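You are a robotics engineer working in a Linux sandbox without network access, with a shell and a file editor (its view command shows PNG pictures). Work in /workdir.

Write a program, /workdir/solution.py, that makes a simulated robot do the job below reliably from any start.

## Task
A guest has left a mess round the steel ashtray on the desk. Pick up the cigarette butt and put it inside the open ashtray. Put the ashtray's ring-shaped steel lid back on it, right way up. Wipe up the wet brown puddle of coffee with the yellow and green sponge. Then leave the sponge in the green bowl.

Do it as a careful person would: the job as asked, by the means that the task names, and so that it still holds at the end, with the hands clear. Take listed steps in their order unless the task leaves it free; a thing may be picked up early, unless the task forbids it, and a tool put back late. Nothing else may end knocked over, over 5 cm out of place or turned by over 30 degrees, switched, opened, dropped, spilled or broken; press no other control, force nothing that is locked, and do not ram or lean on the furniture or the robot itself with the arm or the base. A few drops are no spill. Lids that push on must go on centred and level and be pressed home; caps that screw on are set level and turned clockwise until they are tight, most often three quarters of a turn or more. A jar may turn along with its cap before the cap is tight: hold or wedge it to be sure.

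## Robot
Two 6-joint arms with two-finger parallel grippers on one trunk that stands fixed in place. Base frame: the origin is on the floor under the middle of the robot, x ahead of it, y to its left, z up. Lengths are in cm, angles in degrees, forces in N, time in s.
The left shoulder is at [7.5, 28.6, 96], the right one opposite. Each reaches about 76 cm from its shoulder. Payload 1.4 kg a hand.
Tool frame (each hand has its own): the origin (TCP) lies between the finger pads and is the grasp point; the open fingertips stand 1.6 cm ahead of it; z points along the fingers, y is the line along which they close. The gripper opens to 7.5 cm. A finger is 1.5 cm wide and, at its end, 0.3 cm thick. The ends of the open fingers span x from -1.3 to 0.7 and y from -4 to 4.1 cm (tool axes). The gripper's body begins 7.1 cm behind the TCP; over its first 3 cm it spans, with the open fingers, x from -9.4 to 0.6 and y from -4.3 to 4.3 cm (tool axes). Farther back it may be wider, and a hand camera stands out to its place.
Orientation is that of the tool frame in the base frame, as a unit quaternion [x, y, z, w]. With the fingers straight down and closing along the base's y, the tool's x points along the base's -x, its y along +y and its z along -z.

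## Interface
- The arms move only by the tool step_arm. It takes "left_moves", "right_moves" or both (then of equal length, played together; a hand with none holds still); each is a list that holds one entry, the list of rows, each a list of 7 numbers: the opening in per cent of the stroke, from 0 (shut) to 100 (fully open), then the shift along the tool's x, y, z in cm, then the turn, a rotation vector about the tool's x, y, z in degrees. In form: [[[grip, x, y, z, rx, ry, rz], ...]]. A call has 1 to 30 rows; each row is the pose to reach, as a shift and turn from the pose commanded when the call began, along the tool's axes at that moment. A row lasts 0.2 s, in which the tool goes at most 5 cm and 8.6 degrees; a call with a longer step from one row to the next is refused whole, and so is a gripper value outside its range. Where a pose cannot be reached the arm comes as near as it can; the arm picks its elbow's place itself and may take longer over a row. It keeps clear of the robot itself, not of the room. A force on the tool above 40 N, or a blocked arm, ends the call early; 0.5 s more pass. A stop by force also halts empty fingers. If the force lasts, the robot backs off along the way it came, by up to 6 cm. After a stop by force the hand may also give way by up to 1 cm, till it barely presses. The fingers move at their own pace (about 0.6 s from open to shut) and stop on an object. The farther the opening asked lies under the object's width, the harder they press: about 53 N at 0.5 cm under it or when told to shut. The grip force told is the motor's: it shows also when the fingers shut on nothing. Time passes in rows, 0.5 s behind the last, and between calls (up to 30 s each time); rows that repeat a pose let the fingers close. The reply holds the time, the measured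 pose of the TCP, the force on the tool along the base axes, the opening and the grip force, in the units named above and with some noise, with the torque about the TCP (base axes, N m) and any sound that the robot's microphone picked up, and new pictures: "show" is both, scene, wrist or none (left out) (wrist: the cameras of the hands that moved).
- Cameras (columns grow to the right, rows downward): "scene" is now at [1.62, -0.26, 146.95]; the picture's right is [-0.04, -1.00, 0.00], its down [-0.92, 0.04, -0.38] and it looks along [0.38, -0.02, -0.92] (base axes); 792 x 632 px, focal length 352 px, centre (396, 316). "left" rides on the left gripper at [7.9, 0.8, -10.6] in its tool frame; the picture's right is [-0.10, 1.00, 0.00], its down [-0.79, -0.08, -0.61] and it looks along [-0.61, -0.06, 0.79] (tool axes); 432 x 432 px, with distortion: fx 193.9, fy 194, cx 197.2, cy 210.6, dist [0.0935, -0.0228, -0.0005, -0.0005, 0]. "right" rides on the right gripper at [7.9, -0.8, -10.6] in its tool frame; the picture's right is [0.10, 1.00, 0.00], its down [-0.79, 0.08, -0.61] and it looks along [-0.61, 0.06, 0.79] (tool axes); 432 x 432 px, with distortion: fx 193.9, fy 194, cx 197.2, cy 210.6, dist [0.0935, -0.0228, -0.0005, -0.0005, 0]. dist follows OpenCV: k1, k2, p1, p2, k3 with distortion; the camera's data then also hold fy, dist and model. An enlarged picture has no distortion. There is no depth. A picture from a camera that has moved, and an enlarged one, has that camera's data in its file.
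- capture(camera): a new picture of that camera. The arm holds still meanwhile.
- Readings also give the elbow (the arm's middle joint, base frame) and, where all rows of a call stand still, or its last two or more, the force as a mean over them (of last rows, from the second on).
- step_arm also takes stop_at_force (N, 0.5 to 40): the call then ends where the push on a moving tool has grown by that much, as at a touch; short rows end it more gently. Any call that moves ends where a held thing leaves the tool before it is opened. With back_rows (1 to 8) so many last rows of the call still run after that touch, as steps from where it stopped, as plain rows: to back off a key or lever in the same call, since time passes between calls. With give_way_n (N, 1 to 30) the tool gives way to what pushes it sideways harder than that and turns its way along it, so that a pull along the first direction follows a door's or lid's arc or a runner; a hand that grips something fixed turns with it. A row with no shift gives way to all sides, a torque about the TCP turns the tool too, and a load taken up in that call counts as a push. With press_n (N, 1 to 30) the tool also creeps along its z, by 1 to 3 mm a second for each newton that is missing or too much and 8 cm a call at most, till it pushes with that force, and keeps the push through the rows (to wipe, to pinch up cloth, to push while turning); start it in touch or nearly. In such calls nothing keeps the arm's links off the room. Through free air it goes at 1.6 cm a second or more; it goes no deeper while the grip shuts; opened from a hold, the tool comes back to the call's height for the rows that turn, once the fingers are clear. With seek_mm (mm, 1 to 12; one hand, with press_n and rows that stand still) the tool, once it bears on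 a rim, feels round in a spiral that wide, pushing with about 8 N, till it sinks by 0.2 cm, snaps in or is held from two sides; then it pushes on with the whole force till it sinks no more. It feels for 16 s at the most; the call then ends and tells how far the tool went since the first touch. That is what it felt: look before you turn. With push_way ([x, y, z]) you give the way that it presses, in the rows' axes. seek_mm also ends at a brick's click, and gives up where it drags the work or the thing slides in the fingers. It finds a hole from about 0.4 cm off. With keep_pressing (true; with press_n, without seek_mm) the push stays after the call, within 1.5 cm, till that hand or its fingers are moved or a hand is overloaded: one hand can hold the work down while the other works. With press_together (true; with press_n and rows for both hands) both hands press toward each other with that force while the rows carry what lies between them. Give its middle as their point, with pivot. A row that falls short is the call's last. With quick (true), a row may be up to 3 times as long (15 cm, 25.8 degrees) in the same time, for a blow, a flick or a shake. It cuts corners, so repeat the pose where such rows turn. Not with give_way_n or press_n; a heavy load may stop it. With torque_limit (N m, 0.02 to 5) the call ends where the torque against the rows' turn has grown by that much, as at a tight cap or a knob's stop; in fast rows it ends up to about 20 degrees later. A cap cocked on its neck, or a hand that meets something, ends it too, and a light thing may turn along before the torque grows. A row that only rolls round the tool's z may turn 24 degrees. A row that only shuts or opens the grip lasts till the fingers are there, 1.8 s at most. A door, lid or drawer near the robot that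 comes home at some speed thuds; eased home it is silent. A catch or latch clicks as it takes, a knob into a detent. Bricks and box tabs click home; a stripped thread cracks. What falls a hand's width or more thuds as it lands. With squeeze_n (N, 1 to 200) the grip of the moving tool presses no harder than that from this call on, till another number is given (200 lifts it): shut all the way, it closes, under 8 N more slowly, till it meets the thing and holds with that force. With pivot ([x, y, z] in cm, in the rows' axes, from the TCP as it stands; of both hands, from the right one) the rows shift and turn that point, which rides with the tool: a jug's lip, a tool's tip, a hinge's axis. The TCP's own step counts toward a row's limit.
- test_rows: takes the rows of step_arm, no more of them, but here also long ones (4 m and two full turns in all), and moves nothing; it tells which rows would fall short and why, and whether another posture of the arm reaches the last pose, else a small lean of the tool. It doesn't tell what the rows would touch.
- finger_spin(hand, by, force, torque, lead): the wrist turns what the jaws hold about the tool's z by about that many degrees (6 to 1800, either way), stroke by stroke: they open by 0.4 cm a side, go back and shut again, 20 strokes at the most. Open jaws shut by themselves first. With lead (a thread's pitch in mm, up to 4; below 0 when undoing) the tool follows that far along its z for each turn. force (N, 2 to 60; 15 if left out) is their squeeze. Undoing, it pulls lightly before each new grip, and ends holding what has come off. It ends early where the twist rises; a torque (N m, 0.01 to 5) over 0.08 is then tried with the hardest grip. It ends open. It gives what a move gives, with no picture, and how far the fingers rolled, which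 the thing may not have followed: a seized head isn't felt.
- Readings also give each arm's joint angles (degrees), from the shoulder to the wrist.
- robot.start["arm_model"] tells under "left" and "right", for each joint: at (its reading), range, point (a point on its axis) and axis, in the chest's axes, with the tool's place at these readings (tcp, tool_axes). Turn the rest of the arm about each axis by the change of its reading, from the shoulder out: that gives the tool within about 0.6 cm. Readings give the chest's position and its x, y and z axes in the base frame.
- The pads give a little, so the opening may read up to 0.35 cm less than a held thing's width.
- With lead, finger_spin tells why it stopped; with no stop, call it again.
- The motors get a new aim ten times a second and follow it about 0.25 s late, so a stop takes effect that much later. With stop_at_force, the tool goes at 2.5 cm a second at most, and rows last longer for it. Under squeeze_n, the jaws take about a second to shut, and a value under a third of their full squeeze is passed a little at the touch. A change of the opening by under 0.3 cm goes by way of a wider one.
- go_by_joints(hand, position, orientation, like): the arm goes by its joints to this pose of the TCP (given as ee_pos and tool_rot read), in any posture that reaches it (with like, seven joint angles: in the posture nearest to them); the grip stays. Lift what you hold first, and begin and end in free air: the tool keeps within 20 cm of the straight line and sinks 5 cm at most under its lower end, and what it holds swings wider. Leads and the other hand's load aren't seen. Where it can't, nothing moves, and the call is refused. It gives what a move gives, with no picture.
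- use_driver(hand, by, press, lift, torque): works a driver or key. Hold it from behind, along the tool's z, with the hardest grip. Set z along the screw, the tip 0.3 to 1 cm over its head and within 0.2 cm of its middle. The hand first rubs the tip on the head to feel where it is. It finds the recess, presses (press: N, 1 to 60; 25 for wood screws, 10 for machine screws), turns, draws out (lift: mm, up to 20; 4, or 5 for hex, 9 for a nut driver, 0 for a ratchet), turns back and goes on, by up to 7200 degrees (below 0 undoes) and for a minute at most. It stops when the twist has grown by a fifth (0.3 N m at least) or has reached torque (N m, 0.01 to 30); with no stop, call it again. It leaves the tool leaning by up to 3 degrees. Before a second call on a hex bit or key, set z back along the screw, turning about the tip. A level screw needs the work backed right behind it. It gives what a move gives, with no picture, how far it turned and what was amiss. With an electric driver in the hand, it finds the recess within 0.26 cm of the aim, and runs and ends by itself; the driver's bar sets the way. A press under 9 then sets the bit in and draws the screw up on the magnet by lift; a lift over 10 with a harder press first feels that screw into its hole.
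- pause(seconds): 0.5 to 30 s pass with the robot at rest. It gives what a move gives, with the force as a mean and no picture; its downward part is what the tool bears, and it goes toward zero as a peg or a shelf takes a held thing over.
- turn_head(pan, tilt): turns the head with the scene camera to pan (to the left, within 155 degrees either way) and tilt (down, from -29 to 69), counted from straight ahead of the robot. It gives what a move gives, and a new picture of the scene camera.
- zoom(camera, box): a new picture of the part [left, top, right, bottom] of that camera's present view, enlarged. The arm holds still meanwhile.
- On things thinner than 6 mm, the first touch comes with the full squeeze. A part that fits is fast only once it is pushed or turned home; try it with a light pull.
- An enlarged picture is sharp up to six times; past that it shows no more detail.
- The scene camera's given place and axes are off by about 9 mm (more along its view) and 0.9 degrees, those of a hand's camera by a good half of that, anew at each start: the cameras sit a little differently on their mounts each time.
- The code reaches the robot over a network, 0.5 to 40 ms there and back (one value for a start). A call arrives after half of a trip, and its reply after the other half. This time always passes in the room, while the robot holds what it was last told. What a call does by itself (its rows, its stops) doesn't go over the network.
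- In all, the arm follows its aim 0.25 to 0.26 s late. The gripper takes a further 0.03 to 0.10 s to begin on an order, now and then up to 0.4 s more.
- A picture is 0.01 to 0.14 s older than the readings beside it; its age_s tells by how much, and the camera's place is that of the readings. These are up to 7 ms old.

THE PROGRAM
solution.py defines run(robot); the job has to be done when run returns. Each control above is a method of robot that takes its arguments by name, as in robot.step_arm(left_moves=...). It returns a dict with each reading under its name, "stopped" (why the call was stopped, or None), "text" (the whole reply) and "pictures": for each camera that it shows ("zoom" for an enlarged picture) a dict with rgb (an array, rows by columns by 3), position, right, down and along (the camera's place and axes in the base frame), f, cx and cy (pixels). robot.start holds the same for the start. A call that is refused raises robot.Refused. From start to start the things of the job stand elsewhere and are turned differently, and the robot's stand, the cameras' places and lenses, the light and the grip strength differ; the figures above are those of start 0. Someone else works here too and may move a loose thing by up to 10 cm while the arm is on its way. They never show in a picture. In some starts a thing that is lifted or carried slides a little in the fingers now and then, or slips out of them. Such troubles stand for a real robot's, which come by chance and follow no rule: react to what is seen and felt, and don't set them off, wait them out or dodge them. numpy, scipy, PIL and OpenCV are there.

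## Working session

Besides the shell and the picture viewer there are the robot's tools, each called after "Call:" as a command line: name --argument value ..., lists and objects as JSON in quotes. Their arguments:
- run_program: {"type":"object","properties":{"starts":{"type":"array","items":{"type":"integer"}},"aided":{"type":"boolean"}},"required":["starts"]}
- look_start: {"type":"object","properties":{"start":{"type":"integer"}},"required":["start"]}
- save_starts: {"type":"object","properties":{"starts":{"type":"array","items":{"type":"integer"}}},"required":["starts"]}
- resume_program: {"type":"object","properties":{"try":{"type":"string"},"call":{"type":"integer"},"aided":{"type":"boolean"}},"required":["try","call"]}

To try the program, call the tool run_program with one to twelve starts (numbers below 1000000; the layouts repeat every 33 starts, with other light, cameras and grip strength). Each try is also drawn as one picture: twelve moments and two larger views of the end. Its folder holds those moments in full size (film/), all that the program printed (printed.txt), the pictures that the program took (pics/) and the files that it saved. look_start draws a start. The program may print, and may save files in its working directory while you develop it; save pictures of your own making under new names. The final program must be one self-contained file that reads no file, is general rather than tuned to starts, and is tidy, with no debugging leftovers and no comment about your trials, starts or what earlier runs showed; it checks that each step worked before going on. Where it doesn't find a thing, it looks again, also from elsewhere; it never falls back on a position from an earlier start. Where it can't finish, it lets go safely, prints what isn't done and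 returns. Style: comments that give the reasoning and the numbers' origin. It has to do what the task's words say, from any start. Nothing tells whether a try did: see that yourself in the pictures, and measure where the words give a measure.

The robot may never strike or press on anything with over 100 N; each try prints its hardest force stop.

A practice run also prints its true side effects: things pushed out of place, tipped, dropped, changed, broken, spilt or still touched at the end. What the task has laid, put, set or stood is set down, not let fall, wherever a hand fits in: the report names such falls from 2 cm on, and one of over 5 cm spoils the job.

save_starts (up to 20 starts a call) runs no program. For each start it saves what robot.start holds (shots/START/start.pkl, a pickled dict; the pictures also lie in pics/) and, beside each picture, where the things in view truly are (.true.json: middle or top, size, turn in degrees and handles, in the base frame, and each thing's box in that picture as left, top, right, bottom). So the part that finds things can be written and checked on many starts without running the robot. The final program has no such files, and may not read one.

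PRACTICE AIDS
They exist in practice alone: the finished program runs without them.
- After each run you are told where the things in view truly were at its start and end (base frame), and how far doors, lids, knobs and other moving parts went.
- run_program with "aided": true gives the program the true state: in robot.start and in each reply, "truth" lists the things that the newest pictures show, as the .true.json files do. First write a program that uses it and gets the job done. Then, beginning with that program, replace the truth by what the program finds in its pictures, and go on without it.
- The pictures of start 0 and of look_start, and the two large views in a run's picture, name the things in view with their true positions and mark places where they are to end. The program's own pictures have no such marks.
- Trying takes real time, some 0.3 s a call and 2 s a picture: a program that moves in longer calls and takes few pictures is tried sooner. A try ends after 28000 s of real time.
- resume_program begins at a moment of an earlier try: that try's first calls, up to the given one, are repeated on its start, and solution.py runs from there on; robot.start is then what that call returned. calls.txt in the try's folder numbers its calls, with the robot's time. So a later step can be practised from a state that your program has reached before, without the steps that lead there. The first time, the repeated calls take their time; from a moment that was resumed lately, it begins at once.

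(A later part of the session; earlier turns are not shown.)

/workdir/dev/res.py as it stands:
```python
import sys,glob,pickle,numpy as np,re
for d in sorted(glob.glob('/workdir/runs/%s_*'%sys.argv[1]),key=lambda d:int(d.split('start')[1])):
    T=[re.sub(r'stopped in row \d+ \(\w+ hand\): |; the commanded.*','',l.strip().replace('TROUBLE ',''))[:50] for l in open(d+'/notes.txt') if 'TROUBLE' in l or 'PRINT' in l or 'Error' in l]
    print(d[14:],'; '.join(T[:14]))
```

Call:
run_program --starts '[210,211,212,213,214,215,216,217,218,219,220,221]' --aided true

```text
start 210: the program ran to its end; ended at 313 s after 215 calls; force stops 0; side effects: none; picture: runs/047_start210/film.png
truly, at the start (base frame, cm): cigarette butt middle [39.3, -37.2, 75.4], turned 6.0 degrees; corner ashtray middle [59.3, -16.1, 76.7], turned 110.0 degrees; corner ashtray lid middle [40.4, -7.1, 75.7], turned 44.0 degrees; sponge middle [37.4, 19.7, 76.6]; slop bowl middle [55.4, 25.3, 78.5], turned -41.0 degrees
truly, at the end (base frame, cm): cigarette butt middle [60.1, -15.8, 75.8], turned 14.0 degrees; corner ashtray middle [59.5, -16.2, 76.7], turned 110.0 degrees; corner ashtray lid middle [59.6, -16.2, 78.3], turned 34.0 degrees; sponge middle [55.4, 25.3, 80.5]; slop bowl middle [55.4, 25.3, 78.5], turned -41.0 degrees; yellow flask middle [8.7, -60.7, 82.8], turned 180.0 degrees
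truly, parts that move: right desk drawer slides from 0 (shut) to 290 (open) mm: 0 at the start, 0 to 0 on the way, 0 at the end; middle desk drawer slides from 0 (shut) to 290 (open) mm: 0 at the start, 0 to 0 on the way, 0 at the end; left desk drawer slides from 0 (shut) to 290 (open) mm: 0 at the start, 0 to 0 on the way, 0 at the end; kettle switch turns from 0 (shut) to 14 (open) degrees: 0 at the start, 0 to 0 on the way, 0 at the end

start 211: the program ran to its end; ended at 319 s after 213 calls; force stops 0; side effects: none; picture: runs/047_start211/film.png
truly, at the start (base frame, cm): cigarette butt middle [48.7, -24.6, 75.4], turned 30.0 degrees; corner ashtray middle [60.3, -5.8, 76.7], turned 138.0 degrees; corner ashtray lid middle [34.7, -1.6, 75.7], turned -165.0 degrees; sponge middle [41.6, 27.1, 76.6]; slop bowl middle [57.4, 31.2, 78.7], turned 169.0 degrees; middle desk drawer middle [48.0, 3.5, 63.8], slid to 0.0 (shut 0.0, open 29.0)
truly, at the end (base frame, cm): cigarette butt middle [60.9, -5.1, 75.8], turned 20.0 degrees; corner ashtray middle [60.4, -5.8, 76.7], turned 137.0 degrees; corner ashtray lid middle [60.6, -5.9, 78.3], turned -180.0 degrees; sponge middle [57.3, 31.1, 80.6]; slop bowl middle [57.4, 31.1, 78.7], turned 168.0 degrees; yellow flask middle [3.7, -55.7, 82.8], turned 180.0 degrees; crumpled tissue middle [1.4, -63.4, 73.9], its own corners [[-0.3, -59.6, 76.3], [3.9, -59.4, 73.8], [4.9, -65.7, 75.7], [1.1, -66.8, 77.2]], 55% lying open; right desk drawer middle [48.4, -36.2, 64.1], slid to 0.0 (shut 0.0, open 29.0); talc bottle middle [-2.4, -65.9, 78.3], turned -130.0 degrees
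truly, parts that move: middle desk drawer slides from 0 (shut) to 290 (open) mm: 0 at the start, 0 to 0 on the way, 0 at the end; right desk drawer slides from 0 (shut) to 290 (open) mm: 0 at the start, 0 to 0 on the way, 0 at the end; socket switch turns from -7 (shut) to 7 (open) degrees: -7 at the start, -7 to -7 on the way, -7 at the end; left desk drawer slides from 0 (shut) to 290 (open) mm: 0 at the start, 0 to 0 on the way, 0 at the end; kettle switch turns from 0 (shut) to 14 (open) degrees: 0 at the start, 0 to 0 on the way, 0 at the end; surface cleaner bottle trigger turns from 0 (shut) to 20 (open) degrees: -0 at the start, -0 to -0 on the way, -0 at the end

start 212: the program ran to its end; ended at 287 s after 193 calls; force stops 0; side effects: none; picture: runs/047_start212/film.png
truly, at the start (base frame, cm): cigarette butt middle [44.9, -19.0, 75.4], turned -91.0 degrees; corner ashtray middle [57.5, -11.0, 76.7], turned 99.0 degrees; corner ashtray lid middle [41.3, -6.0, 75.7], turned 167.0 degrees; sponge middle [39.6, 18.6, 76.6]; slop bowl middle [60.9, 23.6, 78.7], turned 9.0 degrees; middle desk drawer middle [48.0, 3.5, 63.8], slid to 0.0 (shut 0.0, open 29.0)
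truly, at the end (base frame, cm): cigarette butt middle [57.0, -11.1, 75.8], turned -167.0 degrees; corner ashtray middle [57.8, -10.9, 76.7], turned 98.0 degrees; corner ashtray lid middle [57.9, -10.9, 78.3], turned 155.0 degrees; sponge middle [60.8, 23.5, 80.9]; slop bowl middle [60.9, 23.6, 78.7], turned 9.0 degrees; yellow flask middle [3.7, -55.7, 82.8], turned 180.0 degrees; crumpled tissue middle [1.4, -63.4, 73.9], its own corners [[-0.3, -59.6, 76.3], [3.9, -59.4, 73.8], [4.9, -65.7, 75.7], [1.1, -66.8, 77.2]], 55% lying open; right desk drawer middle [48.4, -36.2, 64.1], slid to 0.0 (shut 0.0, open 29.0); talc bottle middle [-2.4, -65.9, 78.3], turned -130.0 degrees
truly, parts that move: middle desk drawer slides from 0 (shut) to 290 (open) mm: 0 at the start, 0 to 0 on the way, 0 at the end; right desk drawer slides from 0 (shut) to 290 (open) mm: 0 at the start, 0 to 0 on the way, 0 at the end; socket switch turns from -7 (shut) to 7 (open) degrees: -7 at the start, -7 to -7 on the way, -7 at the end; left desk drawer slides from 0 (shut) to 290 (open) mm: 0 at the start, 0 to 0 on the way, 0 at the end; kettle switch turns from 0 (shut) to 14 (open) degrees: 0 at the start, 0 to 0 on the way, 0 at the end; surface cleaner bottle trigger turns from 0 (shut) to 20 (open) degrees: -0 at the start, -0 to -0 on the way, -0 at the end

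start 213: the program ran to its end; ended at 300 s after 203 calls; force stops 0; side effects: none; picture: runs/047_start213/film.png
truly, at the start (base frame, cm): cigarette butt middle [32.7, -37.1, 75.4], turned 178.0 degrees; corner ashtray middle [52.0, -11.8, 76.7], turned 2.0 degrees; corner ashtray lid middle [35.5, 1.1, 75.7], turned 12.0 degrees; sponge middle [36.0, 12.5, 76.6]; slop bowl middle [59.9, 16.9, 78.7], turned 165.0 degrees; middle desk drawer middle [48.0, -1.5, 63.8], slid to 0.0 (shut 0.0, open 29.0)
truly, at the end (base frame, cm): corner ashtray middle [51.9, -11.8, 76.7], turned 2.0 degrees; corner ashtray lid middle [52.1, -11.8, 78.3], turned -18.0 degrees; sponge middle [60.0, 16.8, 80.5]; slop bowl middle [60.0, 16.9, 78.7], turned 165.0 degrees; yellow flask middle [3.7, -60.7, 82.8], turned 180.0 degrees; right desk drawer middle [48.4, -41.2, 64.1], slid to 0.0 (shut 0.0, open 29.0)
truly, parts that move: middle desk drawer slides from 0 (shut) to 290 (open) mm: 0 at the start, 0 to 0 on the way, 0 at the end; right desk drawer slides from 0 (shut) to 290 (open) mm: 0 at the start, 0 to 0 on the way, 0 at the end; left desk drawer slides from 0 (shut) to 290 (open) mm: 0 at the start, 0 to 0 on the way, 0 at the end; kettle switch turns from 0 (shut) to 14 (open) degrees: 0 at the start, 0 to 0 on the way, 0 at the end; surface cleaner bottle trigger turns from 0 (shut) to 20 (open) degrees: -0 at the start, -0 to -0 on the way, -0 at the end

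start 214: the program ran to its end; ended at 308 s after 207 calls; force stops 0; side effects: none; picture: runs/047_start214/film.png
truly, at the start (base frame, cm): cigarette butt middle [39.2, -24.8, 75.4], turned 88.0 degrees; corner ashtray middle [53.8, -15.1, 76.7], turned -60.0 degrees; corner ashtray lid middle [38.8, -7.7, 75.7], turned -53.0 degrees; sponge middle [43.8, 29.4, 76.6]; slop bowl middle [63.4, 18.5, 78.5], turned 168.0 degrees
truly, at the end (base frame, cm): cigarette butt middle [54.2, -14.7, 75.8], turned 17.0 degrees; corner ashtray middle [53.8, -15.1, 76.7], turned -60.0 degrees; corner ashtray lid middle [53.9, -15.1, 78.3], turned -74.0 degrees; sponge middle [63.5, 18.5, 80.5]; slop bowl middle [63.4, 18.5, 78.5], turned 169.0 degrees; yellow flask middle [8.7, -55.7, 82.8], turned 180.0 degrees
truly, parts that move: right desk drawer slides from 0 (shut) to 290 (open) mm: 0 at the start, 0 to 0 on the way, 0 at the end; middle desk drawer slides from 0 (shut) to 290 (open) mm: 0 at the start, 0 to 0 on the way, 0 at the end; left desk drawer slides from 0 (shut) to 290 (open) mm: 0 at the start, 0 to 0 on the way, 0 at the end; surface cleaner bottle trigger turns from 0 (shut) to 20 (open) degrees: -0 at the start, -0 to -0 on the way, -0 at the end

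start 215: the program ran to its end; ended at 276 s after 186 calls; force stops 0; side effects: none; picture: runs/047_start215/film.png
truly, at the start (base frame, cm): cigarette butt middle [43.4, -27.7, 75.4], turned 43.0 degrees; corner ashtray middle [49.3, -17.9, 76.7], turned 88.0 degrees; corner ashtray lid middle [37.7, 1.6, 75.7], turned -87.0 degrees; sponge middle [40.1, 22.9, 76.6]; slop bowl middle [68.0, 20.7, 78.9], turned 89.0 degrees
truly, at the end (base frame, cm): cigarette butt middle [50.1, -17.9, 75.8], turned 12.0 degrees; corner ashtray middle [49.3, -17.9, 76.7], turned 88.0 degrees; corner ashtray lid middle [49.2, -17.8, 78.3], turned -115.0 degrees; sponge middle [68.0, 20.5, 81.1]; slop bowl middle [68.0, 20.6, 78.9], turned 89.0 degrees; yellow flask middle [8.7, -60.7, 82.8], turned 180.0 degrees
truly, parts that move: right desk drawer slides from 0 (shut) to 290 (open) mm: 0 at the start, 0 to 0 on the way, 0 at the end; middle desk drawer slides from 0 (shut) to 290 (open) mm: 0 at the start, 0 to 0 on the way, 0 at the end; left desk drawer slides from 0 (shut) to 290 (open) mm: 0 at the start, 0 to 0 on the way, 0 at the end; kettle switch turns from 0 (shut) to 14 (open) degrees: 0 at the start, 0 to 0 on the way, 0 at the end; surface cleaner bottle trigger turns from 0 (shut) to 20 (open) degrees: -0 at the start, -0 to -0 on the way, -0 at the end

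start 216: the program ran to its end; ended at 274 s after 181 calls; force stops 0; side effects: none; picture: runs/047_start216/film.png
truly, at the start (base frame, cm): cigarette butt middle [42.5, -30.7, 75.4], turned -38.0 degrees; corner ashtray middle [54.7, -18.6, 76.7], turned -173.0 degrees; corner ashtray lid middle [38.9, -16.0, 75.7], turned 11.0 degrees; sponge middle [38.2, 17.2, 76.6]; slop bowl middle [63.4, 17.7, 78.6], turned -161.0 degrees
truly, at the end (base frame, cm): cigarette butt middle [55.8, -18.0, 75.8], turned 8.0 degrees; corner ashtray middle [54.7, -18.6, 76.7], turned -173.0 degrees; corner ashtray lid middle [54.8, -18.5, 78.3], turned -1.0 degrees; sponge middle [63.5, 17.5, 80.8]; slop bowl middle [63.5, 17.6, 78.6], turned -161.0 degrees; yellow flask middle [8.7, -60.7, 82.8], turned 180.0 degrees
truly, parts that move: right desk drawer slides from 0 (shut) to 290 (open) mm: 0 at the start, 0 to 0 on the way, 0 at the end; middle desk drawer slides from 0 (shut) to 290 (open) mm: 0 at the start, 0 to 0 on the way, 0 at the end; left desk drawer slides from 0 (shut) to 290 (open) mm: 0 at the start, 0 to 0 on the way, 0 at the end; kettle switch turns from 0 (shut) to 14 (open) degrees: 0 at the start, 0 to 0 on the way, 0 at the end; surface cleaner bottle trigger turns from 0 (shut) to 20 (open) degrees: -0 at the start, -0 to -0 on the way, -0 at the end

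start 217: the program ran to its end; ended at 291 s after 197 calls; force stops 0; side effects: none; picture: runs/047_start217/film.png
truly, at the start (base frame, cm): cigarette butt middle [34.5, -17.0, 75.4], turned -28.0 degrees; corner ashtray middle [56.0, -9.5, 76.7], turned -65.0 degrees; corner ashtray lid middle [35.9, -3.6, 75.7], turned -139.0 degrees; sponge middle [38.7, 20.3, 76.6]; slop bowl middle [63.4, 25.2, 78.5], turned 0.0 degrees; flask cap middle [3.7, -50.7, 92.6], turned 180.0 degrees; yellow flask middle [3.7, -50.7, 82.8], turned 180.0 degrees; middle desk drawer middle [48.0, 8.5, 63.8], slid to 0.0 (shut 0.0, open 29.0); right desk drawer middle [48.4, -31.2, 64.1], slid to 0.0 (shut 0.0, open 29.0)
truly, at the end (base frame, cm): cigarette butt middle [56.6, -9.4, 75.8], turned 16.0 degrees; corner ashtray middle [56.0, -9.5, 76.7], turned -65.0 degrees; corner ashtray lid middle [56.2, -9.6, 78.3], turned -155.0 degrees; sponge middle [63.4, 25.2, 80.7]; slop bowl middle [63.4, 25.2, 78.5], turned 0.0 degrees; yellow flask middle [3.7, -50.7, 82.8], turned 180.0 degrees; crumpled tissue middle [1.4, -58.4, 73.9], its own corners [[-0.3, -54.6, 76.3], [3.9, -54.4, 73.8], [4.9, -60.7, 75.7], [1.1, -61.8, 77.2]], 55% lying open; talc bottle middle [-2.4, -60.9, 78.3], turned -130.0 degrees; right desk drawer middle [48.4, -31.2, 64.1], slid to 0.0 (shut 0.0, open 29.0)
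truly, parts that move: middle desk drawer slides from 0 (shut) to 290 (open) mm: 0 at the start, 0 to 0 on the way, 0 at the end; right desk drawer slides from 0 (shut) to 290 (open) mm: 0 at the start, 0 to 0 on the way, 0 at the end; socket switch turns from -7 (shut) to 7 (open) degrees: -7 at the start, -7 to -7 on the way, -7 at the end; left desk drawer slides from 0 (shut) to 290 (open) mm: 0 at the start, 0 to 0 on the way, 0 at the end; kettle switch turns from 0 (shut) to 14 (open) degrees: 0 at the start, 0 to 0 on the way, 0 at the end; surface cleaner bottle trigger turns from 0 (shut) to 20 (open) degrees: -0 at the start, -0 to -0 on the way, -0 at the end

start 218: the program ran to its end; ended at 279 s after 196 calls; force stops 0; side effects: none; picture: runs/047_start218/film.png
truly, at the start (base frame, cm): cigarette butt middle [37.0, -11.4, 75.4], turned 12.0 degrees; corner ashtray middle [53.9, -6.7, 76.7], turned 78.0 degrees; corner ashtray lid middle [38.2, -2.1, 75.7], turned 68.0 degrees; sponge middle [38.9, 16.7, 76.6]; slop bowl middle [49.2, 30.7, 78.5], turned -151.0 degrees
truly, at the end (base frame, cm): cigarette butt middle [54.5, -6.3, 75.8], turned 22.0 degrees; corner ashtray middle [53.9, -6.7, 76.7], turned 78.0 degrees; corner ashtray lid middle [54.1, -6.6, 78.3], turned 56.0 degrees; sponge middle [49.2, 30.7, 80.2]; slop bowl middle [49.2, 30.7, 78.5], turned -151.0 degrees; yellow flask middle [8.7, -55.7, 82.8], turned -180.0 degrees
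truly, parts that move: black case lid turns from 0 (shut) to 120 (open) degrees: -0 at the start, -0 to -0 on the way, -0 at the end; right desk drawer slides from 0 (shut) to 290 (open) mm: 0 at the start, 0 to 0 on the way, 0 at the end; middle desk drawer slides from 0 (shut) to 290 (open) mm: 0 at the start, 0 to 0 on the way, 0 at the end; left desk drawer slides from 0 (shut) to 290 (open) mm: 0 at the start, 0 to 0 on the way, 0 at the end; kettle switch turns from 0 (shut) to 14 (open) degrees: 0 at the start, 0 to 0 on the way, 0 at the end

start 219: the program ran to its end; ended at 289 s after 196 calls; force stops 0; side effects: none; picture: runs/047_start219/film.png
truly, at the start (base frame, cm): cigarette butt middle [40.4, -16.9, 75.4], turned 96.0 degrees; corner ashtray middle [57.8, -14.5, 76.7], turned -124.0 degrees; corner ashtray lid middle [42.8, -7.3, 75.7], turned 164.0 degrees; sponge middle [40.4, 23.9, 76.6]; slop bowl middle [69.3, 19.7, 78.5], turned -45.0 degrees; middle desk drawer middle [53.0, 3.5, 63.8], slid to 0.0 (shut 0.0, open 29.0)
truly, at the end (base frame, cm): cigarette butt middle [58.3, -14.9, 75.8], turned 12.0 degrees; corner ashtray middle [57.8, -14.5, 76.7], turned -124.0 degrees; corner ashtray lid middle [58.0, -14.5, 78.3], turned 147.0 degrees; sponge middle [69.4, 19.7, 80.9]; slop bowl middle [69.4, 19.7, 78.5], turned -44.0 degrees; yellow flask middle [8.7, -55.7, 82.8], turned 180.0 degrees
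truly, parts that move: middle desk drawer slides from 0 (shut) to 290 (open) mm: 0 at the start, 0 to 0 on the way, 0 at the end; right desk drawer slides from 0 (shut) to 290 (open) mm: 0 at the start, 0 to 0 on the way, 0 at the end; left desk drawer slides from 0 (shut) to 290 (open) mm: 0 at the start, 0 to 0 on the way, 0 at the end; kettle switch turns from 0 (shut) to 14 (open) degrees: 0 at the start, 0 to 0 on the way, 0 at the end; surface cleaner bottle trigger turns from 0 (shut) to 20 (open) degrees: -0 at the start, -0 to -0 on the way, -0 at the end

start 220: the program ran to its end; ended at 289 s after 199 calls; force stops 0; side effects: none; picture: runs/047_start220/film.png
truly, at the start (base frame, cm): cigarette butt middle [36.3, -11.1, 75.4], turned 41.0 degrees; corner ashtray middle [58.3, -7.1, 76.7], turned 98.0 degrees; corner ashtray lid middle [35.0, 3.9, 75.7], turned -101.0 degrees; sponge middle [40.7, 15.6, 76.6]; slop bowl middle [47.2, 33.2, 78.5], turned 42.0 degrees; middle desk drawer middle [48.0, 3.5, 63.8], slid to 0.0 (shut 0.0, open 29.0)
truly, at the end (base frame, cm): cigarette butt middle [58.6, -6.9, 75.8], turned 16.0 degrees; corner ashtray middle [58.3, -7.1, 76.7], turned 98.0 degrees; corner ashtray lid middle [58.4, -7.1, 78.3], turned -126.0 degrees; sponge middle [47.2, 33.3, 80.2]; slop bowl middle [47.2, 33.2, 78.5], turned 42.0 degrees; yellow flask middle [3.7, -55.7, 82.8], turned -180.0 degrees; right desk drawer middle [48.4, -36.2, 64.1], slid to 0.0 (shut 0.0, open 29.0); talc bottle middle [-2.4, -65.9, 78.3], turned -130.0 degrees
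truly, parts that move: middle desk drawer slides from 0 (shut) to 290 (open) mm: 0 at the start, 0 to 0 on the way, 0 at the end; right desk drawer slides from 0 (shut) to 290 (open) mm: 0 at the start, 0 to 0 on the way, 0 at the end; socket switch turns from -7 (shut) to 7 (open) degrees: -7 at the start, -7 to -7 on the way, -7 at the end; left desk drawer slides from 0 (shut) to 290 (open) mm: 0 at the start, 0 to 0 on the way, 0 at the end; kettle switch turns from 0 (shut) to 14 (open) degrees: 0 at the start, 0 to 0 on the way, 0 at the end

start 221: the program ran to its end; ended at 293 s after 198 calls; force stops 0; side effects: none; picture: runs/047_start221/film.png
truly, at the start (base frame, cm): cigarette butt middle [49.7, -27.1, 75.4], turned -141.0 degrees; corner ashtray middle [53.3, -18.0, 76.7], turned 6.0 degrees; corner ashtray lid middle [33.4, -12.1, 75.7], turned -52.0 degrees; sponge middle [36.5, 15.6, 76.6]; slop bowl middle [55.6, 21.2, 78.5], turned -69.0 degrees; yellow flask middle [3.7, -65.7, 82.8], turned 180.0 degrees; crumpled tissue middle [1.4, -73.4, 73.9], its own corners [[-0.3, -69.6, 76.3], [3.9, -69.4, 73.8], [4.9, -75.7, 75.7], [1.1, -76.8, 77.2]], 55% lying open; right desk drawer middle [48.4, -46.2, 64.1], slid to 0.0 (shut 0.0, open 29.0); talc bottle middle [-2.4, -75.9, 78.3], turned -130.0 degrees
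truly, at the end (base frame, cm): cigarette butt middle [52.6, -18.3, 75.8], turned -163.0 degrees; corner ashtray middle [53.2, -18.1, 76.7], turned 6.0 degrees; corner ashtray lid middle [53.3, -18.1, 78.3], turned -72.0 degrees; sponge middle [55.6, 21.2, 80.6]; slop bowl middle [55.6, 21.2, 78.5], turned -69.0 degrees; right desk drawer middle [48.4, -46.2, 64.1], slid to 0.0 (shut 0.0, open 29.0); left desk drawer middle [48.0, 46.3, 63.8], slid to 0.0 (shut 0.0, open 29.0)
truly, parts that move: right desk drawer slides from 0 (shut) to 290 (open) mm: 0 at the start, 0 to 0 on the way, 0 at the end; left desk drawer slides from 0 (shut) to 290 (open) mm: 0 at the start, 0 to 0 on the way, 0 at the end; middle desk drawer slides from 0 (shut) to 290 (open) mm: 0 at the start, 0 to 0 on the way, 0 at the end; kettle switch turns from 0 (shut) to 14 (open) degrees: 0 at the start, 0 to 0 on the way, 0 at the end; surface cleaner bottle trigger turns from 0 (shut) to 20 (open) degrees: -0 at the start, -0 to -0 on the way, -0 at the end
```

```bash
cd /workdir/dev; python3 res.py 047 | cut -c1-170
```

```text
047_start210 23 a thing seems to have been moved; 76 a thing is no longer where it was seen
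047_start211 62 a thing seems to have been moved
047_start212 
047_start213 
047_start214 64 a thing seems to have been moved
047_start215 
047_start216 
047_start217 
047_start218 
047_start219 
047_start220 
047_start221 23 a thing seems to have been moved
```

Call:
run_program --starts '[222,223,224,225,226,227,228,229,230,231,232,233]' --aided true

```text
start 222: the program ran to its end; ended at 293 s after 199 calls; force stops 0; side effects: none; picture: runs/048_start222/film.png
truly, at the start (base frame, cm): cigarette butt middle [39.2, -36.8, 75.4], turned -68.0 degrees; corner ashtray middle [41.2, -17.7, 76.7], turned 18.0 degrees; corner ashtray lid middle [37.9, 0.0, 75.7], turned -16.0 degrees; sponge middle [38.6, 16.1, 76.6]; slop bowl middle [62.8, 23.4, 78.7], turned 176.0 degrees
truly, at the end (base frame, cm): cigarette butt middle [42.2, -16.8, 75.8], turned 17.0 degrees; corner ashtray middle [41.5, -17.4, 76.7], turned 20.0 degrees; corner ashtray lid middle [41.6, -17.4, 78.3], turned -39.0 degrees; sponge middle [62.7, 23.5, 80.9]; slop bowl middle [62.8, 23.4, 78.7], turned 176.0 degrees; yellow flask middle [8.7, -60.7, 82.8], turned 180.0 degrees
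truly, parts that move: right desk drawer slides from 0 (shut) to 290 (open) mm: 0 at the start, 0 to 0 on the way, 0 at the end; middle desk drawer slides from 0 (shut) to 290 (open) mm: 0 at the start, 0 to 0 on the way, 0 at the end; left desk drawer slides from 0 (shut) to 290 (open) mm: 0 at the start, 0 to 0 on the way, 0 at the end; surface cleaner bottle trigger turns from 0 (shut) to 20 (open) degrees: -0 at the start, -0 to -0 on the way, -0 at the end; kettle switch turns from 0 (shut) to 14 (open) degrees: 0 at the start, 0 to 0 on the way, 0 at the end

start 223: the program ran to its end; ended at 307 s after 209 calls; force stops 0; side effects: none; picture: runs/048_start223/film.png
truly, at the start (base frame, cm): cigarette butt middle [43.2, -4.6, 75.4], turned -158.0 degrees; corner ashtray middle [57.7, -9.0, 76.7], turned -145.0 degrees; corner ashtray lid middle [38.7, 7.9, 75.7], turned -46.0 degrees; sponge middle [46.3, 26.5, 76.6]; slop bowl middle [59.9, 31.9, 78.5], turned 45.0 degrees; yellow flask middle [8.7, -50.7, 82.8], turned 180.0 degrees
truly, at the end (base frame, cm): cigarette butt middle [57.3, -9.0, 75.8], turned -162.0 degrees; corner ashtray middle [57.8, -9.0, 76.7], turned -145.0 degrees; corner ashtray lid middle [57.9, -9.0, 78.3], turned -65.0 degrees; sponge middle [59.9, 31.8, 80.5]; slop bowl middle [59.9, 31.9, 78.5], turned 45.0 degrees; flask cap middle [8.7, -50.7, 92.6], turned 180.0 degrees; yellow flask middle [8.7, -50.7, 82.8], turned 180.0 degrees; talc bottle middle [2.6, -60.9, 78.3], turned -130.0 degrees
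truly, parts that move: right desk drawer slides from 0 (shut) to 290 (open) mm: 0 at the start, 0 to 0 on the way, 0 at the end; socket switch turns from -7 (shut) to 7 (open) degrees: -7 at the start, -7 to -7 on the way, -7 at the end; middle desk drawer slides from 0 (shut) to 290 (open) mm: 0 at the start, 0 to 0 on the way, 0 at the end; left desk drawer slides from 0 (shut) to 290 (open) mm: 0 at the start, 0 to 0 on the way, 0 at the end; surface cleaner bottle trigger turns from 0 (shut) to 20 (open) degrees: -0 at the start, -0 to -0 on the way, -0 at the end

start 224: the program ran to its end; ended at 293 s after 196 calls; force stops 0; side effects: none; picture: runs/048_start224/film.png
truly, at the start (base frame, cm): cigarette butt middle [33.6, -25.4, 75.4], turned 99.0 degrees; corner ashtray middle [62.2, -16.9, 76.7], turned -143.0 degrees; corner ashtray lid middle [37.0, -11.0, 75.7], turned 180.0 degrees; sponge middle [35.8, 8.1, 76.6]; slop bowl middle [50.3, 24.0, 78.5], turned -61.0 degrees; middle desk drawer middle [48.0, -6.5, 63.8], slid to 0.0 (shut 0.0, open 29.0)
truly, at the end (base frame, cm): cigarette butt middle [61.9, -18.2, 75.8], turned -167.0 degrees; corner ashtray middle [62.4, -16.9, 76.7], turned -143.0 degrees; corner ashtray lid middle [62.5, -16.8, 78.3], turned 151.0 degrees; sponge middle [50.3, 24.0, 80.5]; slop bowl middle [50.3, 24.0, 78.5], turned -61.0 degrees; right desk drawer middle [48.4, -46.2, 64.1], slid to 0.0 (shut 0.0, open 29.0); left desk drawer middle [48.0, 46.3, 63.8], slid to 0.0 (shut 0.0, open 29.0)
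truly, parts that move: middle desk drawer slides from 0 (shut) to 290 (open) mm: 0 at the start, 0 to 0 on the way, 0 at the end; left desk drawer slides from 0 (shut) to 290 (open) mm: 0 at the start, 0 to 0 on the way, 0 at the end; right desk drawer slides from 0 (shut) to 290 (open) mm: 0 at the start, 0 to 0 on the way, 0 at the end; kettle switch turns from 0 (shut) to 14 (open) degrees: 0 at the start, 0 to 0 on the way, 0 at the end

start 225: the program ran to its end; ended at 321 s after 222 calls; force stops 0; side effects: none; picture: runs/048_start225/film.png
truly, at the start (base frame, cm): cigarette butt middle [40.3, -8.5, 75.4], turned 10.0 degrees; corner ashtray middle [39.7, -17.9, 76.7], turned 170.0 degrees; corner ashtray lid middle [33.1, 1.6, 75.7], turned -97.0 degrees; sponge middle [39.5, 22.1, 76.6]; slop bowl middle [63.2, 15.3, 78.5], turned -9.0 degrees; flask cap middle [3.7, -55.7, 92.6], turned -180.0 degrees; yellow flask middle [3.7, -55.7, 82.8], turned -180.0 degrees; lid middle [-2.4, -65.9, 84.0], turned -130.0 degrees; crumpled tissue middle [1.4, -63.4, 73.9], its own corners [[-0.3, -59.6, 76.3], [3.9, -59.4, 73.8], [4.9, -65.7, 75.7], [1.1, -66.8, 77.2]], 55% lying open; talc bottle middle [-2.4, -65.9, 78.3], turned -130.0 degrees; black case lid middle [-3.8, -70.9, 80.8], turned to -0.0 degrees (shut 0.0, open 120.0); middle desk drawer middle [48.0, 3.5, 63.8], slid to 0.0 (shut 0.0, open 29.0); right desk drawer middle [48.4, -36.2, 64.1], slid to 0.0 (shut 0.0, open 29.0)
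truly, at the end (base frame, cm): cigarette butt middle [36.3, -24.4, 75.8], turned 11.0 degrees; corner ashtray middle [35.5, -25.3, 76.7], turned 172.0 degrees; corner ashtray lid middle [35.4, -25.4, 78.3], turned -139.0 degrees; sponge middle [63.2, 15.2, 80.4]; slop bowl middle [63.2, 15.2, 78.5], turned -9.0 degrees; yellow flask middle [3.7, -55.7, 82.8], turned -180.0 degrees; right desk drawer middle [48.4, -36.2, 64.1], slid to 0.0 (shut 0.0, open 29.0)
truly, parts that move: black case lid turns from 0 (shut) to 120 (open) degrees: -0 at the start, -0 to -0 on the way, -0 at the end; middle desk drawer slides from 0 (shut) to 290 (open) mm: 0 at the start, 0 to 0 on the way, 0 at the end; right desk drawer slides from 0 (shut) to 290 (open) mm: 0 at the start, 0 to 0 on the way, 0 at the end; socket switch turns from -7 (shut) to 7 (open) degrees: -7 at the start, -7 to -7 on the way, -7 at the end; left desk drawer slides from 0 (shut) to 290 (open) mm: 0 at the start, 0 to 0 on the way, 0 at the end; kettle switch turns from 0 (shut) to 14 (open) degrees: 0 at the start, 0 to 0 on the way, 0 at the end; surface cleaner bottle trigger turns from 0 (shut) to 20 (open) degrees: -0 at the start, -0 to -0 on the way, -0 at the end

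start 226: the program ran to its end; ended at 276 s after 187 calls; force stops 0; side effects: none; picture: runs/048_start226/film.png
truly, at the start (base frame, cm): cigarette butt middle [54.1, -26.1, 75.4], turned 18.0 degrees; corner ashtray middle [62.3, -17.0, 76.7], turned -65.0 degrees; corner ashtray lid middle [43.7, -14.6, 75.7], turned 109.0 degrees; sponge middle [37.6, 20.1, 76.6]; slop bowl middle [56.4, 21.3, 78.5], turned 170.0 degrees; yellow flask middle [8.7, -60.7, 82.8], turned 180.0 degrees; crumpled tissue middle [6.4, -68.4, 73.9], its own corners [[4.7, -64.6, 76.3], [8.9, -64.4, 73.8], [9.9, -70.7, 75.7], [6.1, -71.8, 77.2]], 55% lying open
truly, at the end (base frame, cm): cigarette butt middle [62.9, -16.7, 75.8], turned 15.0 degrees; corner ashtray middle [62.3, -17.0, 76.7], turned -65.0 degrees; corner ashtray lid middle [62.3, -16.9, 78.3], turned 92.0 degrees; sponge middle [56.4, 21.3, 80.5]; slop bowl middle [56.4, 21.3, 78.5], turned 170.0 degrees; yellow flask middle [8.7, -60.7, 82.8], turned 180.0 degrees
truly, parts that move: right desk drawer slides from 0 (shut) to 290 (open) mm: 0 at the start, 0 to 0 on the way, 0 at the end; middle desk drawer slides from 0 (shut) to 290 (open) mm: 0 at the start, 0 to 0 on the way, 0 at the end; left desk drawer slides from 0 (shut) to 290 (open) mm: 0 at the start, 0 to 0 on the way, 0 at the end; kettle switch turns from 0 (shut) to 14 (open) degrees: 0 at the start, 0 to 0 on the way, 0 at the end

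start 227: the program ran to its end; ended at 269 s after 182 calls; force stops 0; side effects: none; picture: runs/048_start227/film.png
truly, at the start (base frame, cm): cigarette butt middle [34.4, -37.6, 75.4], turned 106.0 degrees; corner ashtray middle [56.8, -19.2, 76.7], turned 153.0 degrees; corner ashtray lid middle [36.6, -9.7, 75.7], turned -96.0 degrees; sponge middle [38.9, 20.8, 76.6]; slop bowl middle [54.7, 17.9, 78.5], turned -25.0 degrees; middle desk drawer middle [48.0, -1.5, 63.8], slid to 0.0 (shut 0.0, open 29.0)
truly, at the end (base frame, cm): corner ashtray middle [56.7, -19.3, 76.7], turned 153.0 degrees; corner ashtray lid middle [56.9, -19.3, 78.3], turned -116.0 degrees; sponge middle [54.7, 17.7, 80.3]; slop bowl middle [54.7, 17.9, 78.5], turned -25.0 degrees; yellow flask middle [3.7, -60.7, 82.8], turned 180.0 degrees; right desk drawer middle [48.4, -41.2, 64.1], slid to 0.0 (shut 0.0, open 29.0)
truly, parts that move: middle desk drawer slides from 0 (shut) to 290 (open) mm: 0 at the start, 0 to 0 on the way, 0 at the end; left desk drawer slides from 0 (shut) to 290 (open) mm: 0 at the start, 0 to 0 on the way, 0 at the end; right desk drawer slides from 0 (shut) to 290 (open) mm: 0 at the start, 0 to 0 on the way, 0 at the end; socket switch turns from -7 (shut) to 7 (open) degrees: -7 at the start, -7 to -7 on the way, -7 at the end; kettle switch turns from 0 (shut) to 14 (open) degrees: 0 at the start, 0 to 0 on the way, 0 at the end; surface cleaner bottle trigger turns from 0 (shut) to 20 (open) degrees: -0 at the start, -0 to -0 on the way, -0 at the end

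start 228: the program ran to its end; ended at 270 s after 183 calls; force stops 0; side effects: none; picture: runs/048_start228/film.png
truly, at the start (base frame, cm): cigarette butt middle [31.3, -21.5, 75.4], turned -134.0 degrees; corner ashtray middle [54.1, -27.6, 76.7], turned -125.0 degrees; corner ashtray lid middle [35.5, -9.1, 75.7], turned 116.0 degrees; sponge middle [34.5, 8.0, 76.6]; slop bowl middle [62.1, 18.1, 78.9], turned 36.0 degrees; middle desk drawer middle [48.0, -6.5, 63.8], slid to 0.0 (shut 0.0, open 29.0)
truly, at the end (base frame, cm): cigarette butt middle [53.3, -28.0, 75.8], turned 177.0 degrees; corner ashtray middle [54.1, -27.6, 76.7], turned -125.0 degrees; corner ashtray lid middle [54.3, -27.6, 78.3], turned 78.0 degrees; sponge middle [62.1, 18.1, 80.9]; slop bowl middle [62.1, 18.1, 78.9], turned 36.0 degrees; yellow flask middle [3.7, -65.7, 82.8], turned 180.0 degrees; right desk drawer middle [48.4, -46.2, 64.1], slid to 0.0 (shut 0.0, open 29.0); left desk drawer middle [48.0, 46.3, 63.8], slid to 0.0 (shut 0.0, open 29.0)
truly, parts that move: middle desk drawer slides from 0 (shut) to 290 (open) mm: 0 at the start, 0 to 0 on the way, 0 at the end; left desk drawer slides from 0 (shut) to 290 (open) mm: 0 at the start, 0 to 0 on the way, 0 at the end; right desk drawer slides from 0 (shut) to 290 (open) mm: 0 at the start, 0 to 0 on the way, 0 at the end; kettle switch turns from 0 (shut) to 14 (open) degrees: 0 at the start, 0 to 0 on the way, 0 at the end; surface cleaner bottle trigger turns from 0 (shut) to 20 (open) degrees: -0 at the start, -0 to -0 on the way, -0 at the end

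start 229: the program ran to its end; ended at 282 s after 193 calls; force stops 0; side effects: none; picture: runs/048_start229/film.png
truly, at the start (base frame, cm): cigarette butt middle [36.2, -26.7, 75.4], turned 168.0 degrees; corner ashtray middle [58.6, -23.0, 76.7], turned 122.0 degrees; corner ashtray lid middle [38.9, -12.5, 75.7], turned 122.0 degrees; sponge middle [39.1, 19.5, 76.6]; slop bowl middle [63.1, 23.3, 78.7], turned -177.0 degrees
truly, at the end (base frame, cm): cigarette butt middle [58.1, -22.6, 75.8], turned -173.0 degrees; corner ashtray middle [58.6, -23.0, 76.7], turned 122.0 degrees; corner ashtray lid middle [58.6, -23.0, 78.3], turned 120.0 degrees; sponge middle [63.0, 23.3, 80.8]; slop bowl middle [63.1, 23.3, 78.7], turned -178.0 degrees; yellow flask middle [8.7, -60.7, 82.8], turned 180.0 degrees
truly, parts that move: right desk drawer slides from 0 (shut) to 290 (open) mm: 0 at the start, 0 to 0 on the way, 0 at the end; middle desk drawer slides from 0 (shut) to 290 (open) mm: 0 at the start, 0 to 0 on the way, 0 at the end; left desk drawer slides from 0 (shut) to 290 (open) mm: 0 at the start, 0 to 0 on the way, 0 at the end; kettle switch turns from 0 (shut) to 14 (open) degrees: 0 at the start, 0 to 0 on the way, 0 at the end; surface cleaner bottle trigger turns from 0 (shut) to 20 (open) degrees: -0 at the start, -0 to -0 on the way, -0 at the end

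start 230: the program ran to its end; ended at 287 s after 202 calls; force stops 0; side effects: none; picture: runs/048_start230/film.png
truly, at the start (base frame, cm): cigarette butt middle [52.2, -25.9, 75.4], turned 24.0 degrees; corner ashtray middle [54.1, -11.8, 76.7], turned 19.0 degrees; corner ashtray lid middle [38.6, 4.6, 75.7], turned -3.0 degrees; sponge middle [37.9, 18.4, 76.6]; slop bowl middle [55.6, 30.8, 78.5], turned -125.0 degrees; yellow flask middle [8.7, -55.7, 82.8], turned 180.0 degrees; crumpled tissue middle [6.4, -63.4, 73.9], its own corners [[4.7, -59.6, 76.3], [8.9, -59.4, 73.8], [9.9, -65.7, 75.7], [6.1, -66.8, 77.2]], 55% lying open; talc bottle middle [2.6, -65.9, 78.3], turned -130.0 degrees
truly, at the end (base frame, cm): cigarette butt middle [54.2, -11.5, 75.8], turned 20.0 degrees; corner ashtray middle [54.0, -11.8, 76.7], turned 19.0 degrees; corner ashtray lid middle [54.1, -11.8, 78.3], turned -31.0 degrees; sponge middle [55.6, 30.8, 80.2]; slop bowl middle [55.6, 30.8, 78.5], turned -125.0 degrees; flask cap middle [8.7, -55.7, 92.6], turned 180.0 degrees; yellow flask middle [8.7, -55.7, 82.8], turned 180.0 degrees
truly, parts that move: right desk drawer slides from 0 (shut) to 290 (open) mm: 0 at the start, 0 to 0 on the way, 0 at the end; middle desk drawer slides from 0 (shut) to 290 (open) mm: 0 at the start, 0 to 0 on the way, 0 at the end; left desk drawer slides from 0 (shut) to 290 (open) mm: 0 at the start, 0 to 0 on the way, 0 at the end; kettle switch turns from 0 (shut) to 14 (open) degrees: 0 at the start, 0 to 0 on the way, 0 at the end

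start 231: the program ran to its end; ended at 272 s after 190 calls; force stops 0; side effects: none; picture: runs/048_start231/film.png
truly, at the start (base frame, cm): cigarette butt middle [47.0, -25.9, 75.4], turned 108.0 degrees; corner ashtray middle [53.6, -15.8, 76.7], turned 149.0 degrees; corner ashtray lid middle [37.9, -5.3, 75.7], turned 171.0 degrees; sponge middle [37.5, 20.9, 76.6]; slop bowl middle [53.7, 19.2, 78.5], turned 179.0 degrees; flask cap middle [3.7, -55.7, 92.6], turned -180.0 degrees; yellow flask middle [3.7, -55.7, 82.8], turned -180.0 degrees; lid middle [-2.4, -65.9, 84.0], turned -130.0 degrees; crumpled tissue middle [1.4, -63.4, 73.9], its own corners [[-0.3, -59.6, 76.3], [3.9, -59.4, 73.8], [4.9, -65.7, 75.7], [1.1, -66.8, 77.2]], 55% lying open; talc bottle middle [-2.4, -65.9, 78.3], turned -130.0 degrees; black case lid middle [-3.8, -70.9, 80.8], turned to -0.0 degrees (shut 0.0, open 120.0); middle desk drawer middle [48.0, 3.5, 63.8], slid to 0.0 (shut 0.0, open 29.0); right desk drawer middle [48.4, -36.2, 64.1], slid to 0.0 (shut 0.0, open 29.0)
truly, at the end (base frame, cm): cigarette butt middle [52.8, -15.4, 75.8], turned -164.0 degrees; corner ashtray middle [53.6, -15.8, 76.7], turned 149.0 degrees; corner ashtray lid middle [53.7, -15.9, 78.3], turned 143.0 degrees; sponge middle [53.7, 19.3, 80.2]; slop bowl middle [53.7, 19.2, 78.5], turned 179.0 degrees; yellow flask middle [3.7, -55.7, 82.8], turned -180.0 degrees; crumpled tissue middle [1.4, -63.4, 73.9], its own corners [[-0.3, -59.6, 76.3], [3.9, -59.4, 73.8], [4.9, -65.7, 75.7], [1.1, -66.8, 77.2]], 55% lying open; right desk drawer middle [48.4, -36.2, 64.1], slid to 0.0 (shut 0.0, open 29.0); talc bottle middle [-2.4, -65.9, 78.3], turned -130.0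 degrees
truly, parts that move: black case lid turns from 0 (shut) to 120 (open) degrees: -0 at the start, -0 to -0 on the way, -0 at the end; middle desk drawer slides from 0 (shut) to 290 (open) mm: 0 at the start, 0 to 0 on the way, 0 at the end; right desk drawer slides from 0 (shut) to 290 (open) mm: 0 at the start, 0 to 0 on the way, 0 at the end; socket switch turns from -7 (shut) to 7 (open) degrees: -7 at the start, -7 to -7 on the way, -7 at the end; left desk drawer slides from 0 (shut) to 290 (open) mm: 0 at the start, 0 to 0 on the way, 0 at the end; kettle switch turns from 0 (shut) to 14 (open) degrees: 0 at the start, 0 to 0 on the way, 0 at the end; surface cleaner bottle trigger turns from 0 (shut) to 20 (open) degrees: -0 at the start, -0 to -0 on the way, -0 at the end

start 232: the program ran to its end; ended at 326 s after 222 calls; force stops 0; side effects: none; picture: runs/048_start232/film.png
truly, at the start (base frame, cm): cigarette butt middle [35.5, -19.9, 75.4], turned -174.0 degrees; corner ashtray middle [48.1, -20.4, 76.7], turned 90.0 degrees; corner ashtray lid middle [35.0, -6.3, 75.7], turned -25.0 degrees; sponge middle [33.8, 12.6, 76.6]; slop bowl middle [60.9, 18.7, 78.7], turned -25.0 degrees; middle desk drawer middle [48.0, -1.5, 63.8], slid to 0.0 (shut 0.0, open 29.0)
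truly, at the end (base frame, cm): cigarette butt middle [47.9, -21.2, 75.8], turned -177.0 degrees; corner ashtray middle [48.4, -21.1, 76.7], turned 84.0 degrees; corner ashtray lid middle [48.5, -21.1, 78.3], turned -7.0 degrees; sponge middle [60.9, 18.6, 80.9]; slop bowl middle [60.9, 18.7, 78.7], turned -26.0 degrees; yellow flask middle [3.7, -60.7, 82.8], turned 180.0 degrees; right desk drawer middle [48.4, -41.2, 64.1], slid to 0.0 (shut 0.0, open 29.0)
truly, parts that move: middle desk drawer slides from 0 (shut) to 290 (open) mm: 0 at the start, 0 to 0 on the way, 0 at the end; right desk drawer slides from 0 (shut) to 290 (open) mm: 0 at the start, 0 to 0 on the way, 0 at the end; left desk drawer slides from 0 (shut) to 290 (open) mm: 0 at the start, 0 to 0 on the way, 0 at the end; kettle switch turns from 0 (shut) to 14 (open) degrees: 0 at the start, 0 to 0 on the way, 0 at the end; surface cleaner bottle trigger turns from 0 (shut) to 20 (open) degrees: -0 at the start, -0 to -0 on the way, -0 at the end

start 233: the program ran to its end; ended at 273 s after 189 calls; force stops 0; side effects: none; picture: runs/048_start233/film.png
truly, at the start (base frame, cm): cigarette butt middle [47.2, -13.3, 75.4], turned 76.0 degrees; corner ashtray middle [53.3, -23.8, 76.7], turned 17.0 degrees; corner ashtray lid middle [34.2, -6.2, 75.7], turned 143.0 degrees; sponge middle [33.1, 11.8, 76.6]; slop bowl middle [53.5, 18.0, 78.5], turned 111.0 degrees; middle desk drawer middle [48.0, -1.5, 63.8], slid to 0.0 (shut 0.0, open 29.0)
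truly, at the end (base frame, cm): corner ashtray middle [53.3, -23.8, 76.7], turned 17.0 degrees; corner ashtray lid middle [53.5, -23.9, 78.3], turned 109.0 degrees; sponge middle [53.5, 17.9, 80.2]; slop bowl middle [53.5, 18.0, 78.5], turned 111.0 degrees; yellow flask middle [3.7, -60.7, 82.8], turned 180.0 degrees; right desk drawer middle [48.4, -41.2, 64.1], slid to 0.0 (shut 0.0, open 29.0)
truly, parts that move: middle desk drawer slides from 0 (shut) to 290 (open) mm: 0 at the start, 0 to 0 on the way, 0 at the end; right desk drawer slides from 0 (shut) to 290 (open) mm: 0 at the start, 0 to 0 on the way, 0 at the end; left desk drawer slides from 0 (shut) to 290 (open) mm: 0 at the start, 0 to 0 on the way, 0 at the end; kettle switch turns from 0 (shut) to 14 (open) degrees: 0 at the start, 0 to 0 on the way, 0 at the end; surface cleaner bottle trigger turns from 0 (shut) to 20 (open) degrees: -0 at the start, -0 to -0 on the way, -0 at the end
```

```bash
cd /workdir/dev; python3 res.py 048 | cut -c1-170; cat hov.py; grep -c "plan lid" ../runs/04[78]*/notes.txt | grep -v ":1$"
```

```text
048_start222 23 a thing seems to have been moved
048_start223 64 a thing seems to have been moved
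048_start224 
048_start225 39 a thing seems to have been moved; 85 the held thing left the tool
048_start226 
048_start227 
048_start228 
048_start229 60 a thing seems to have been moved
048_start230 
048_start231 
048_start232 
048_start233 
import sys,glob,re,numpy as np
G=[]
for d in sorted(sum([glob.glob('/workdir/runs/%s_*'%a) for a in sys.argv[1:]],[])):
    try: L=open(d+'/notes.txt').read().splitlines()
    except: continue
    ash=None; hov=[]; out=[]
    for i,l in enumerate(L):
        m=re.search(r'fit \d+ (\w+) (\w+).*true \[(.*?)\] (\S+)',l)
        if m:
            p=np.array(eval('['+m[3]+']'))
            if m[1]=='ashtray' and m[2]=='hand': ash=p; hov=[]
            if m[1]=='lid' and ash is not None and 78.6<p[2]<81 and np.hypot(*(p-ash)[:2])<2: hov.append((m[2],p-ash,m[4]))
        if ' down ' in l and hov:
            hs=[h for h in hov if h[0]=='head']
            nxt=next((x for x in L[i:] if 'lid on? [' in x),'')
            ok=nxt.endswith(' 0.0')
            g=[round(float(h[1][2])-1.6-.85,1) for h in hov]
            G.append((g[0],min(g),len(hs),ok))
            if not ok or min(g)<0.2 or len(hs)>2: print(d[14:],'gaps',g,'tilts',[h[2] for h in hov],'last',np.round(hov[-1][1][:2],1),ok)
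            hov=[]
G=np.array(G,float); print(len(G),'first gap',G[:,0].mean().round(2),G[:,0].std().round(2),np.percentile(G[:,0],[0,5,50,95,100]),'min',np.percentile(G[:,1],[0,5,25,50]),'looks',np.bincount(G[:,2].astype(int)),'ok',G[:,3].mean())
../runs/047_start210/notes.txt:2
../runs/047_start211/notes.txt:2
../runs/047_start214/notes.txt:2
../runs/048_start223/notes.txt:2
../runs/048_start225/notes.txt:2
../runs/048_start229/notes.txt:2
../runs/048_start232/notes.txt:2
```

```bash
cd /workdir/dev; python3 hov.py 047 048; sed -n '/plan lid/,/lid on? \[/p' ../runs/048_start232/notes.txt | grep -v "bowl\|sponge\|puddle\|side\|cost\|lower" | cut -c1-140 | head -34; grep "ashtray head" ../runs/048_start232/notes.txt | head -3 | cut -c1-140
```

```text
047_start213 gaps [0.8, 0.6, 0.9, 0.9] tilts ['1', '1', '0', '1'] last [-0.1  0. ] True
047_start219 gaps [0.5, 0.4, 0.6, 0.6] tilts ['1', '1', '1', '0'] last [ 0.2 -0.1] True
048_start230 gaps [1.0, 1.0, 1.0, 0.8] tilts ['1', '1', '1', '1'] last [-0.1 -0.2] True
048_start232 gaps [0.5, 0.5] tilts ['1', '1'] last [ 0.1 -0.2] False
25 first gap 0.7 0.17 [0.4 0.4 0.8 0.9 1. ] min [0.4 0.4 0.5 0.6] looks [ 0 13  9  3] ok 0.96
57 plan lid right [0.45 3.5  1.6 ] [ 32.28  33.84 112.24  17.46   1.52  -1.84]
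59   fit 14 lid hand [35.26 -6.84 74.56] n [-0.77  1.38] d [ 0.25 -0.17 -0.42] s 0.67 true [35.0, -6.3, 75.7] 0
59 sight [35.15 -6.65 74.66] shift [-0.89 -0.12 -0.34] sag [ 0.75 -3.63 -0.05]
61   fit 15 lid hand [35.19 -6.74 74.61] n [ 0.32 -0.55] d [ 0.03 -0.09 -0.05] s 0.64 true [35.0, -6.3, 75.7] 0
61 sight [35.21 -6.78 74.57] shift [-0.83 -0.25 -0.43] sag [ 0.11 -3.6  -0.03]
68   fit 16 lid hand [35.28 -6.87 74.56] n [-0.17 -0.16] d [ 0.07 -0.09 -0.01] s 0.55 true [35.0, -6.3, 75.7] 0
68 sight [35.28 -6.87 74.56] shift [-0.76 -0.35 -0.44] sag [ 0.11 -3.6  -0.03]
68 lid off [ 0.12 -0.12 -0.14]
69 take 3.36 [37.03 -9.59 76.34] [-0.98 -0.09  2.94]
71   fit 17 lid hand [35.52 -6.5  76.36] n [-0.48 -0.96] d [ 0.33  0.38 -0.04] s 0.59 true [35.3, -6.0, 77.6] 1
71 load [0.08 3.35 1.91] [-0.33 -0.   -0.95] 3.36
74   fit 18 lid hand [ 48.31 -20.95  81.8 ] n [0.71 0.  ] d [-0.03 -0.04  0.06] s 0.57 true [48.1, -20.8, 83.0] 1
74 load [0.1  3.32 1.84] [-0.34 -0.01 -0.94] 3.36
75   fit 19 lid head [ 49.3  -20.96  82.26] n [0.77 1.06] d [ 0.22 -0.36  0.02] s 0.58 true [48.2, -20.8, 83.0] 1
75 offset [ 0.09 -0.34  7.24] was [-0.17  0.    7.24]
77   fit 20 ashtray hand [ 48.17 -20.42  73.87] n [2.53 2.24] d [-0.06  0.2  -0.69] s 0.59 true [48.1, -20.4, 76.7] 0
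77 sight [ 48.17 -20.42  73.87] shift [-0.92  0.32 -1.13] sag [ 0.11 -3.6  -0.03]
78   fit 21 ashtray head [ 49.18 -20.54  74.95] n [ 0.22 -0.42] d [-0.06  0.07 -0.05] s 0.72 true [48.1, -20.4, 76.7] 0
79   fit 22 lid head [ 49.07 -20.95  81.44] n [0.46 0.81] d [ 0.1   0.11 -0.32] s 0.55 true [47.9, -20.8, 82.2] 1
79 offset [-0.38 -0.22  6.76] was [-0.27 -0.45  6.76]
81   fit 23 lid hand [ 48.29 -20.66  78.44] n [0.67 0.28] d [-0.03 -0.04  0.02] s 0.57 true [48.2, -20.6, 79.7] 1
81 load [0.13 3.29 1.81] [-0.34 -0.01 -0.94] 3.37
82   fit 24 lid head [ 49.25 -20.71  79.09] n [1.3  0.75] d [ 0.16  0.03 -0.14] s 0.59 true [48.2, -20.6, 79.7] 1
82 offset [-0.05 -0.04  4.23] was [-0.15 -0.13  4.23]
83 down [ 0.13 -0.08  0.62] [ 0.36 -0.28  4.79]
84 down [ 0.19 -0.06  0.57] [-0.54 -0.15  7.79]
92   fit 26 lid head [ 49.98 -21.    77.5 ] n [ 3.16 -3.94] d [-1.52  0.65  2.5 ] s 0.66 true [48.5, -20.7, 78.8] 6
94   fit 28 lid head [ 49.94 -20.99  77.55] n [ 3.19 -4.11] d [-0.04  0.01  0.05] s 0.68 true [48.5, -20.7, 78.8] 6
94 lid on? [ 0.37 -0.22  3.05] 5.21
94 plan lid right [0.45 3.5  1.6 ] [ 8.35 41.14 90.37 40.41 -9.69 44.19]
96   fit 29 lid hand [ 48.48 -20.78  77.62] n [ 4.36 -4.41] d [-0.24  0.05  0.35] s 0.61 true [48.5, -20.7, 78.8] 6
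96 sight [ 48.63 -20.82  77.64] shift [-0.97  0.01 -0.41] sag [-0.36 -4.71 -0.05]
98   fit 30 lid hand [ 48.55 -20.99  77.67] n [ 3.06 -4.34] d [-0.08 -0.17  0.03] s 0.6 true [48.5, -20.7, 78.8] 6
98 sight [ 48.54 -21.01  77.66] shift [-1.06 -0.17 -0.39] sag [-0.57 -4.56 -0.03]
7   fit 2 ashtray head [ 48.22 -20.57  76.52] n [-1.12  0.38] d [-0.83  0.38  1.52] s 0.71 true [48.1, -20.4, 76.7] 0
13   fit 6 ashtray head [ 48.96 -20.45  75.5 ] n [-0.94 -0.18] d [-0.44  0.15  0.5 ] s 0.71 true [48.1, -20.4, 76.7] 0
55   fit 12 ashtray head [ 48.87 -20.39  75.62] n [-0.55 -0.52] d [-0.53  0.21  0.62] s 0.69 true [48.1, -20.4, 76.7] 0
```

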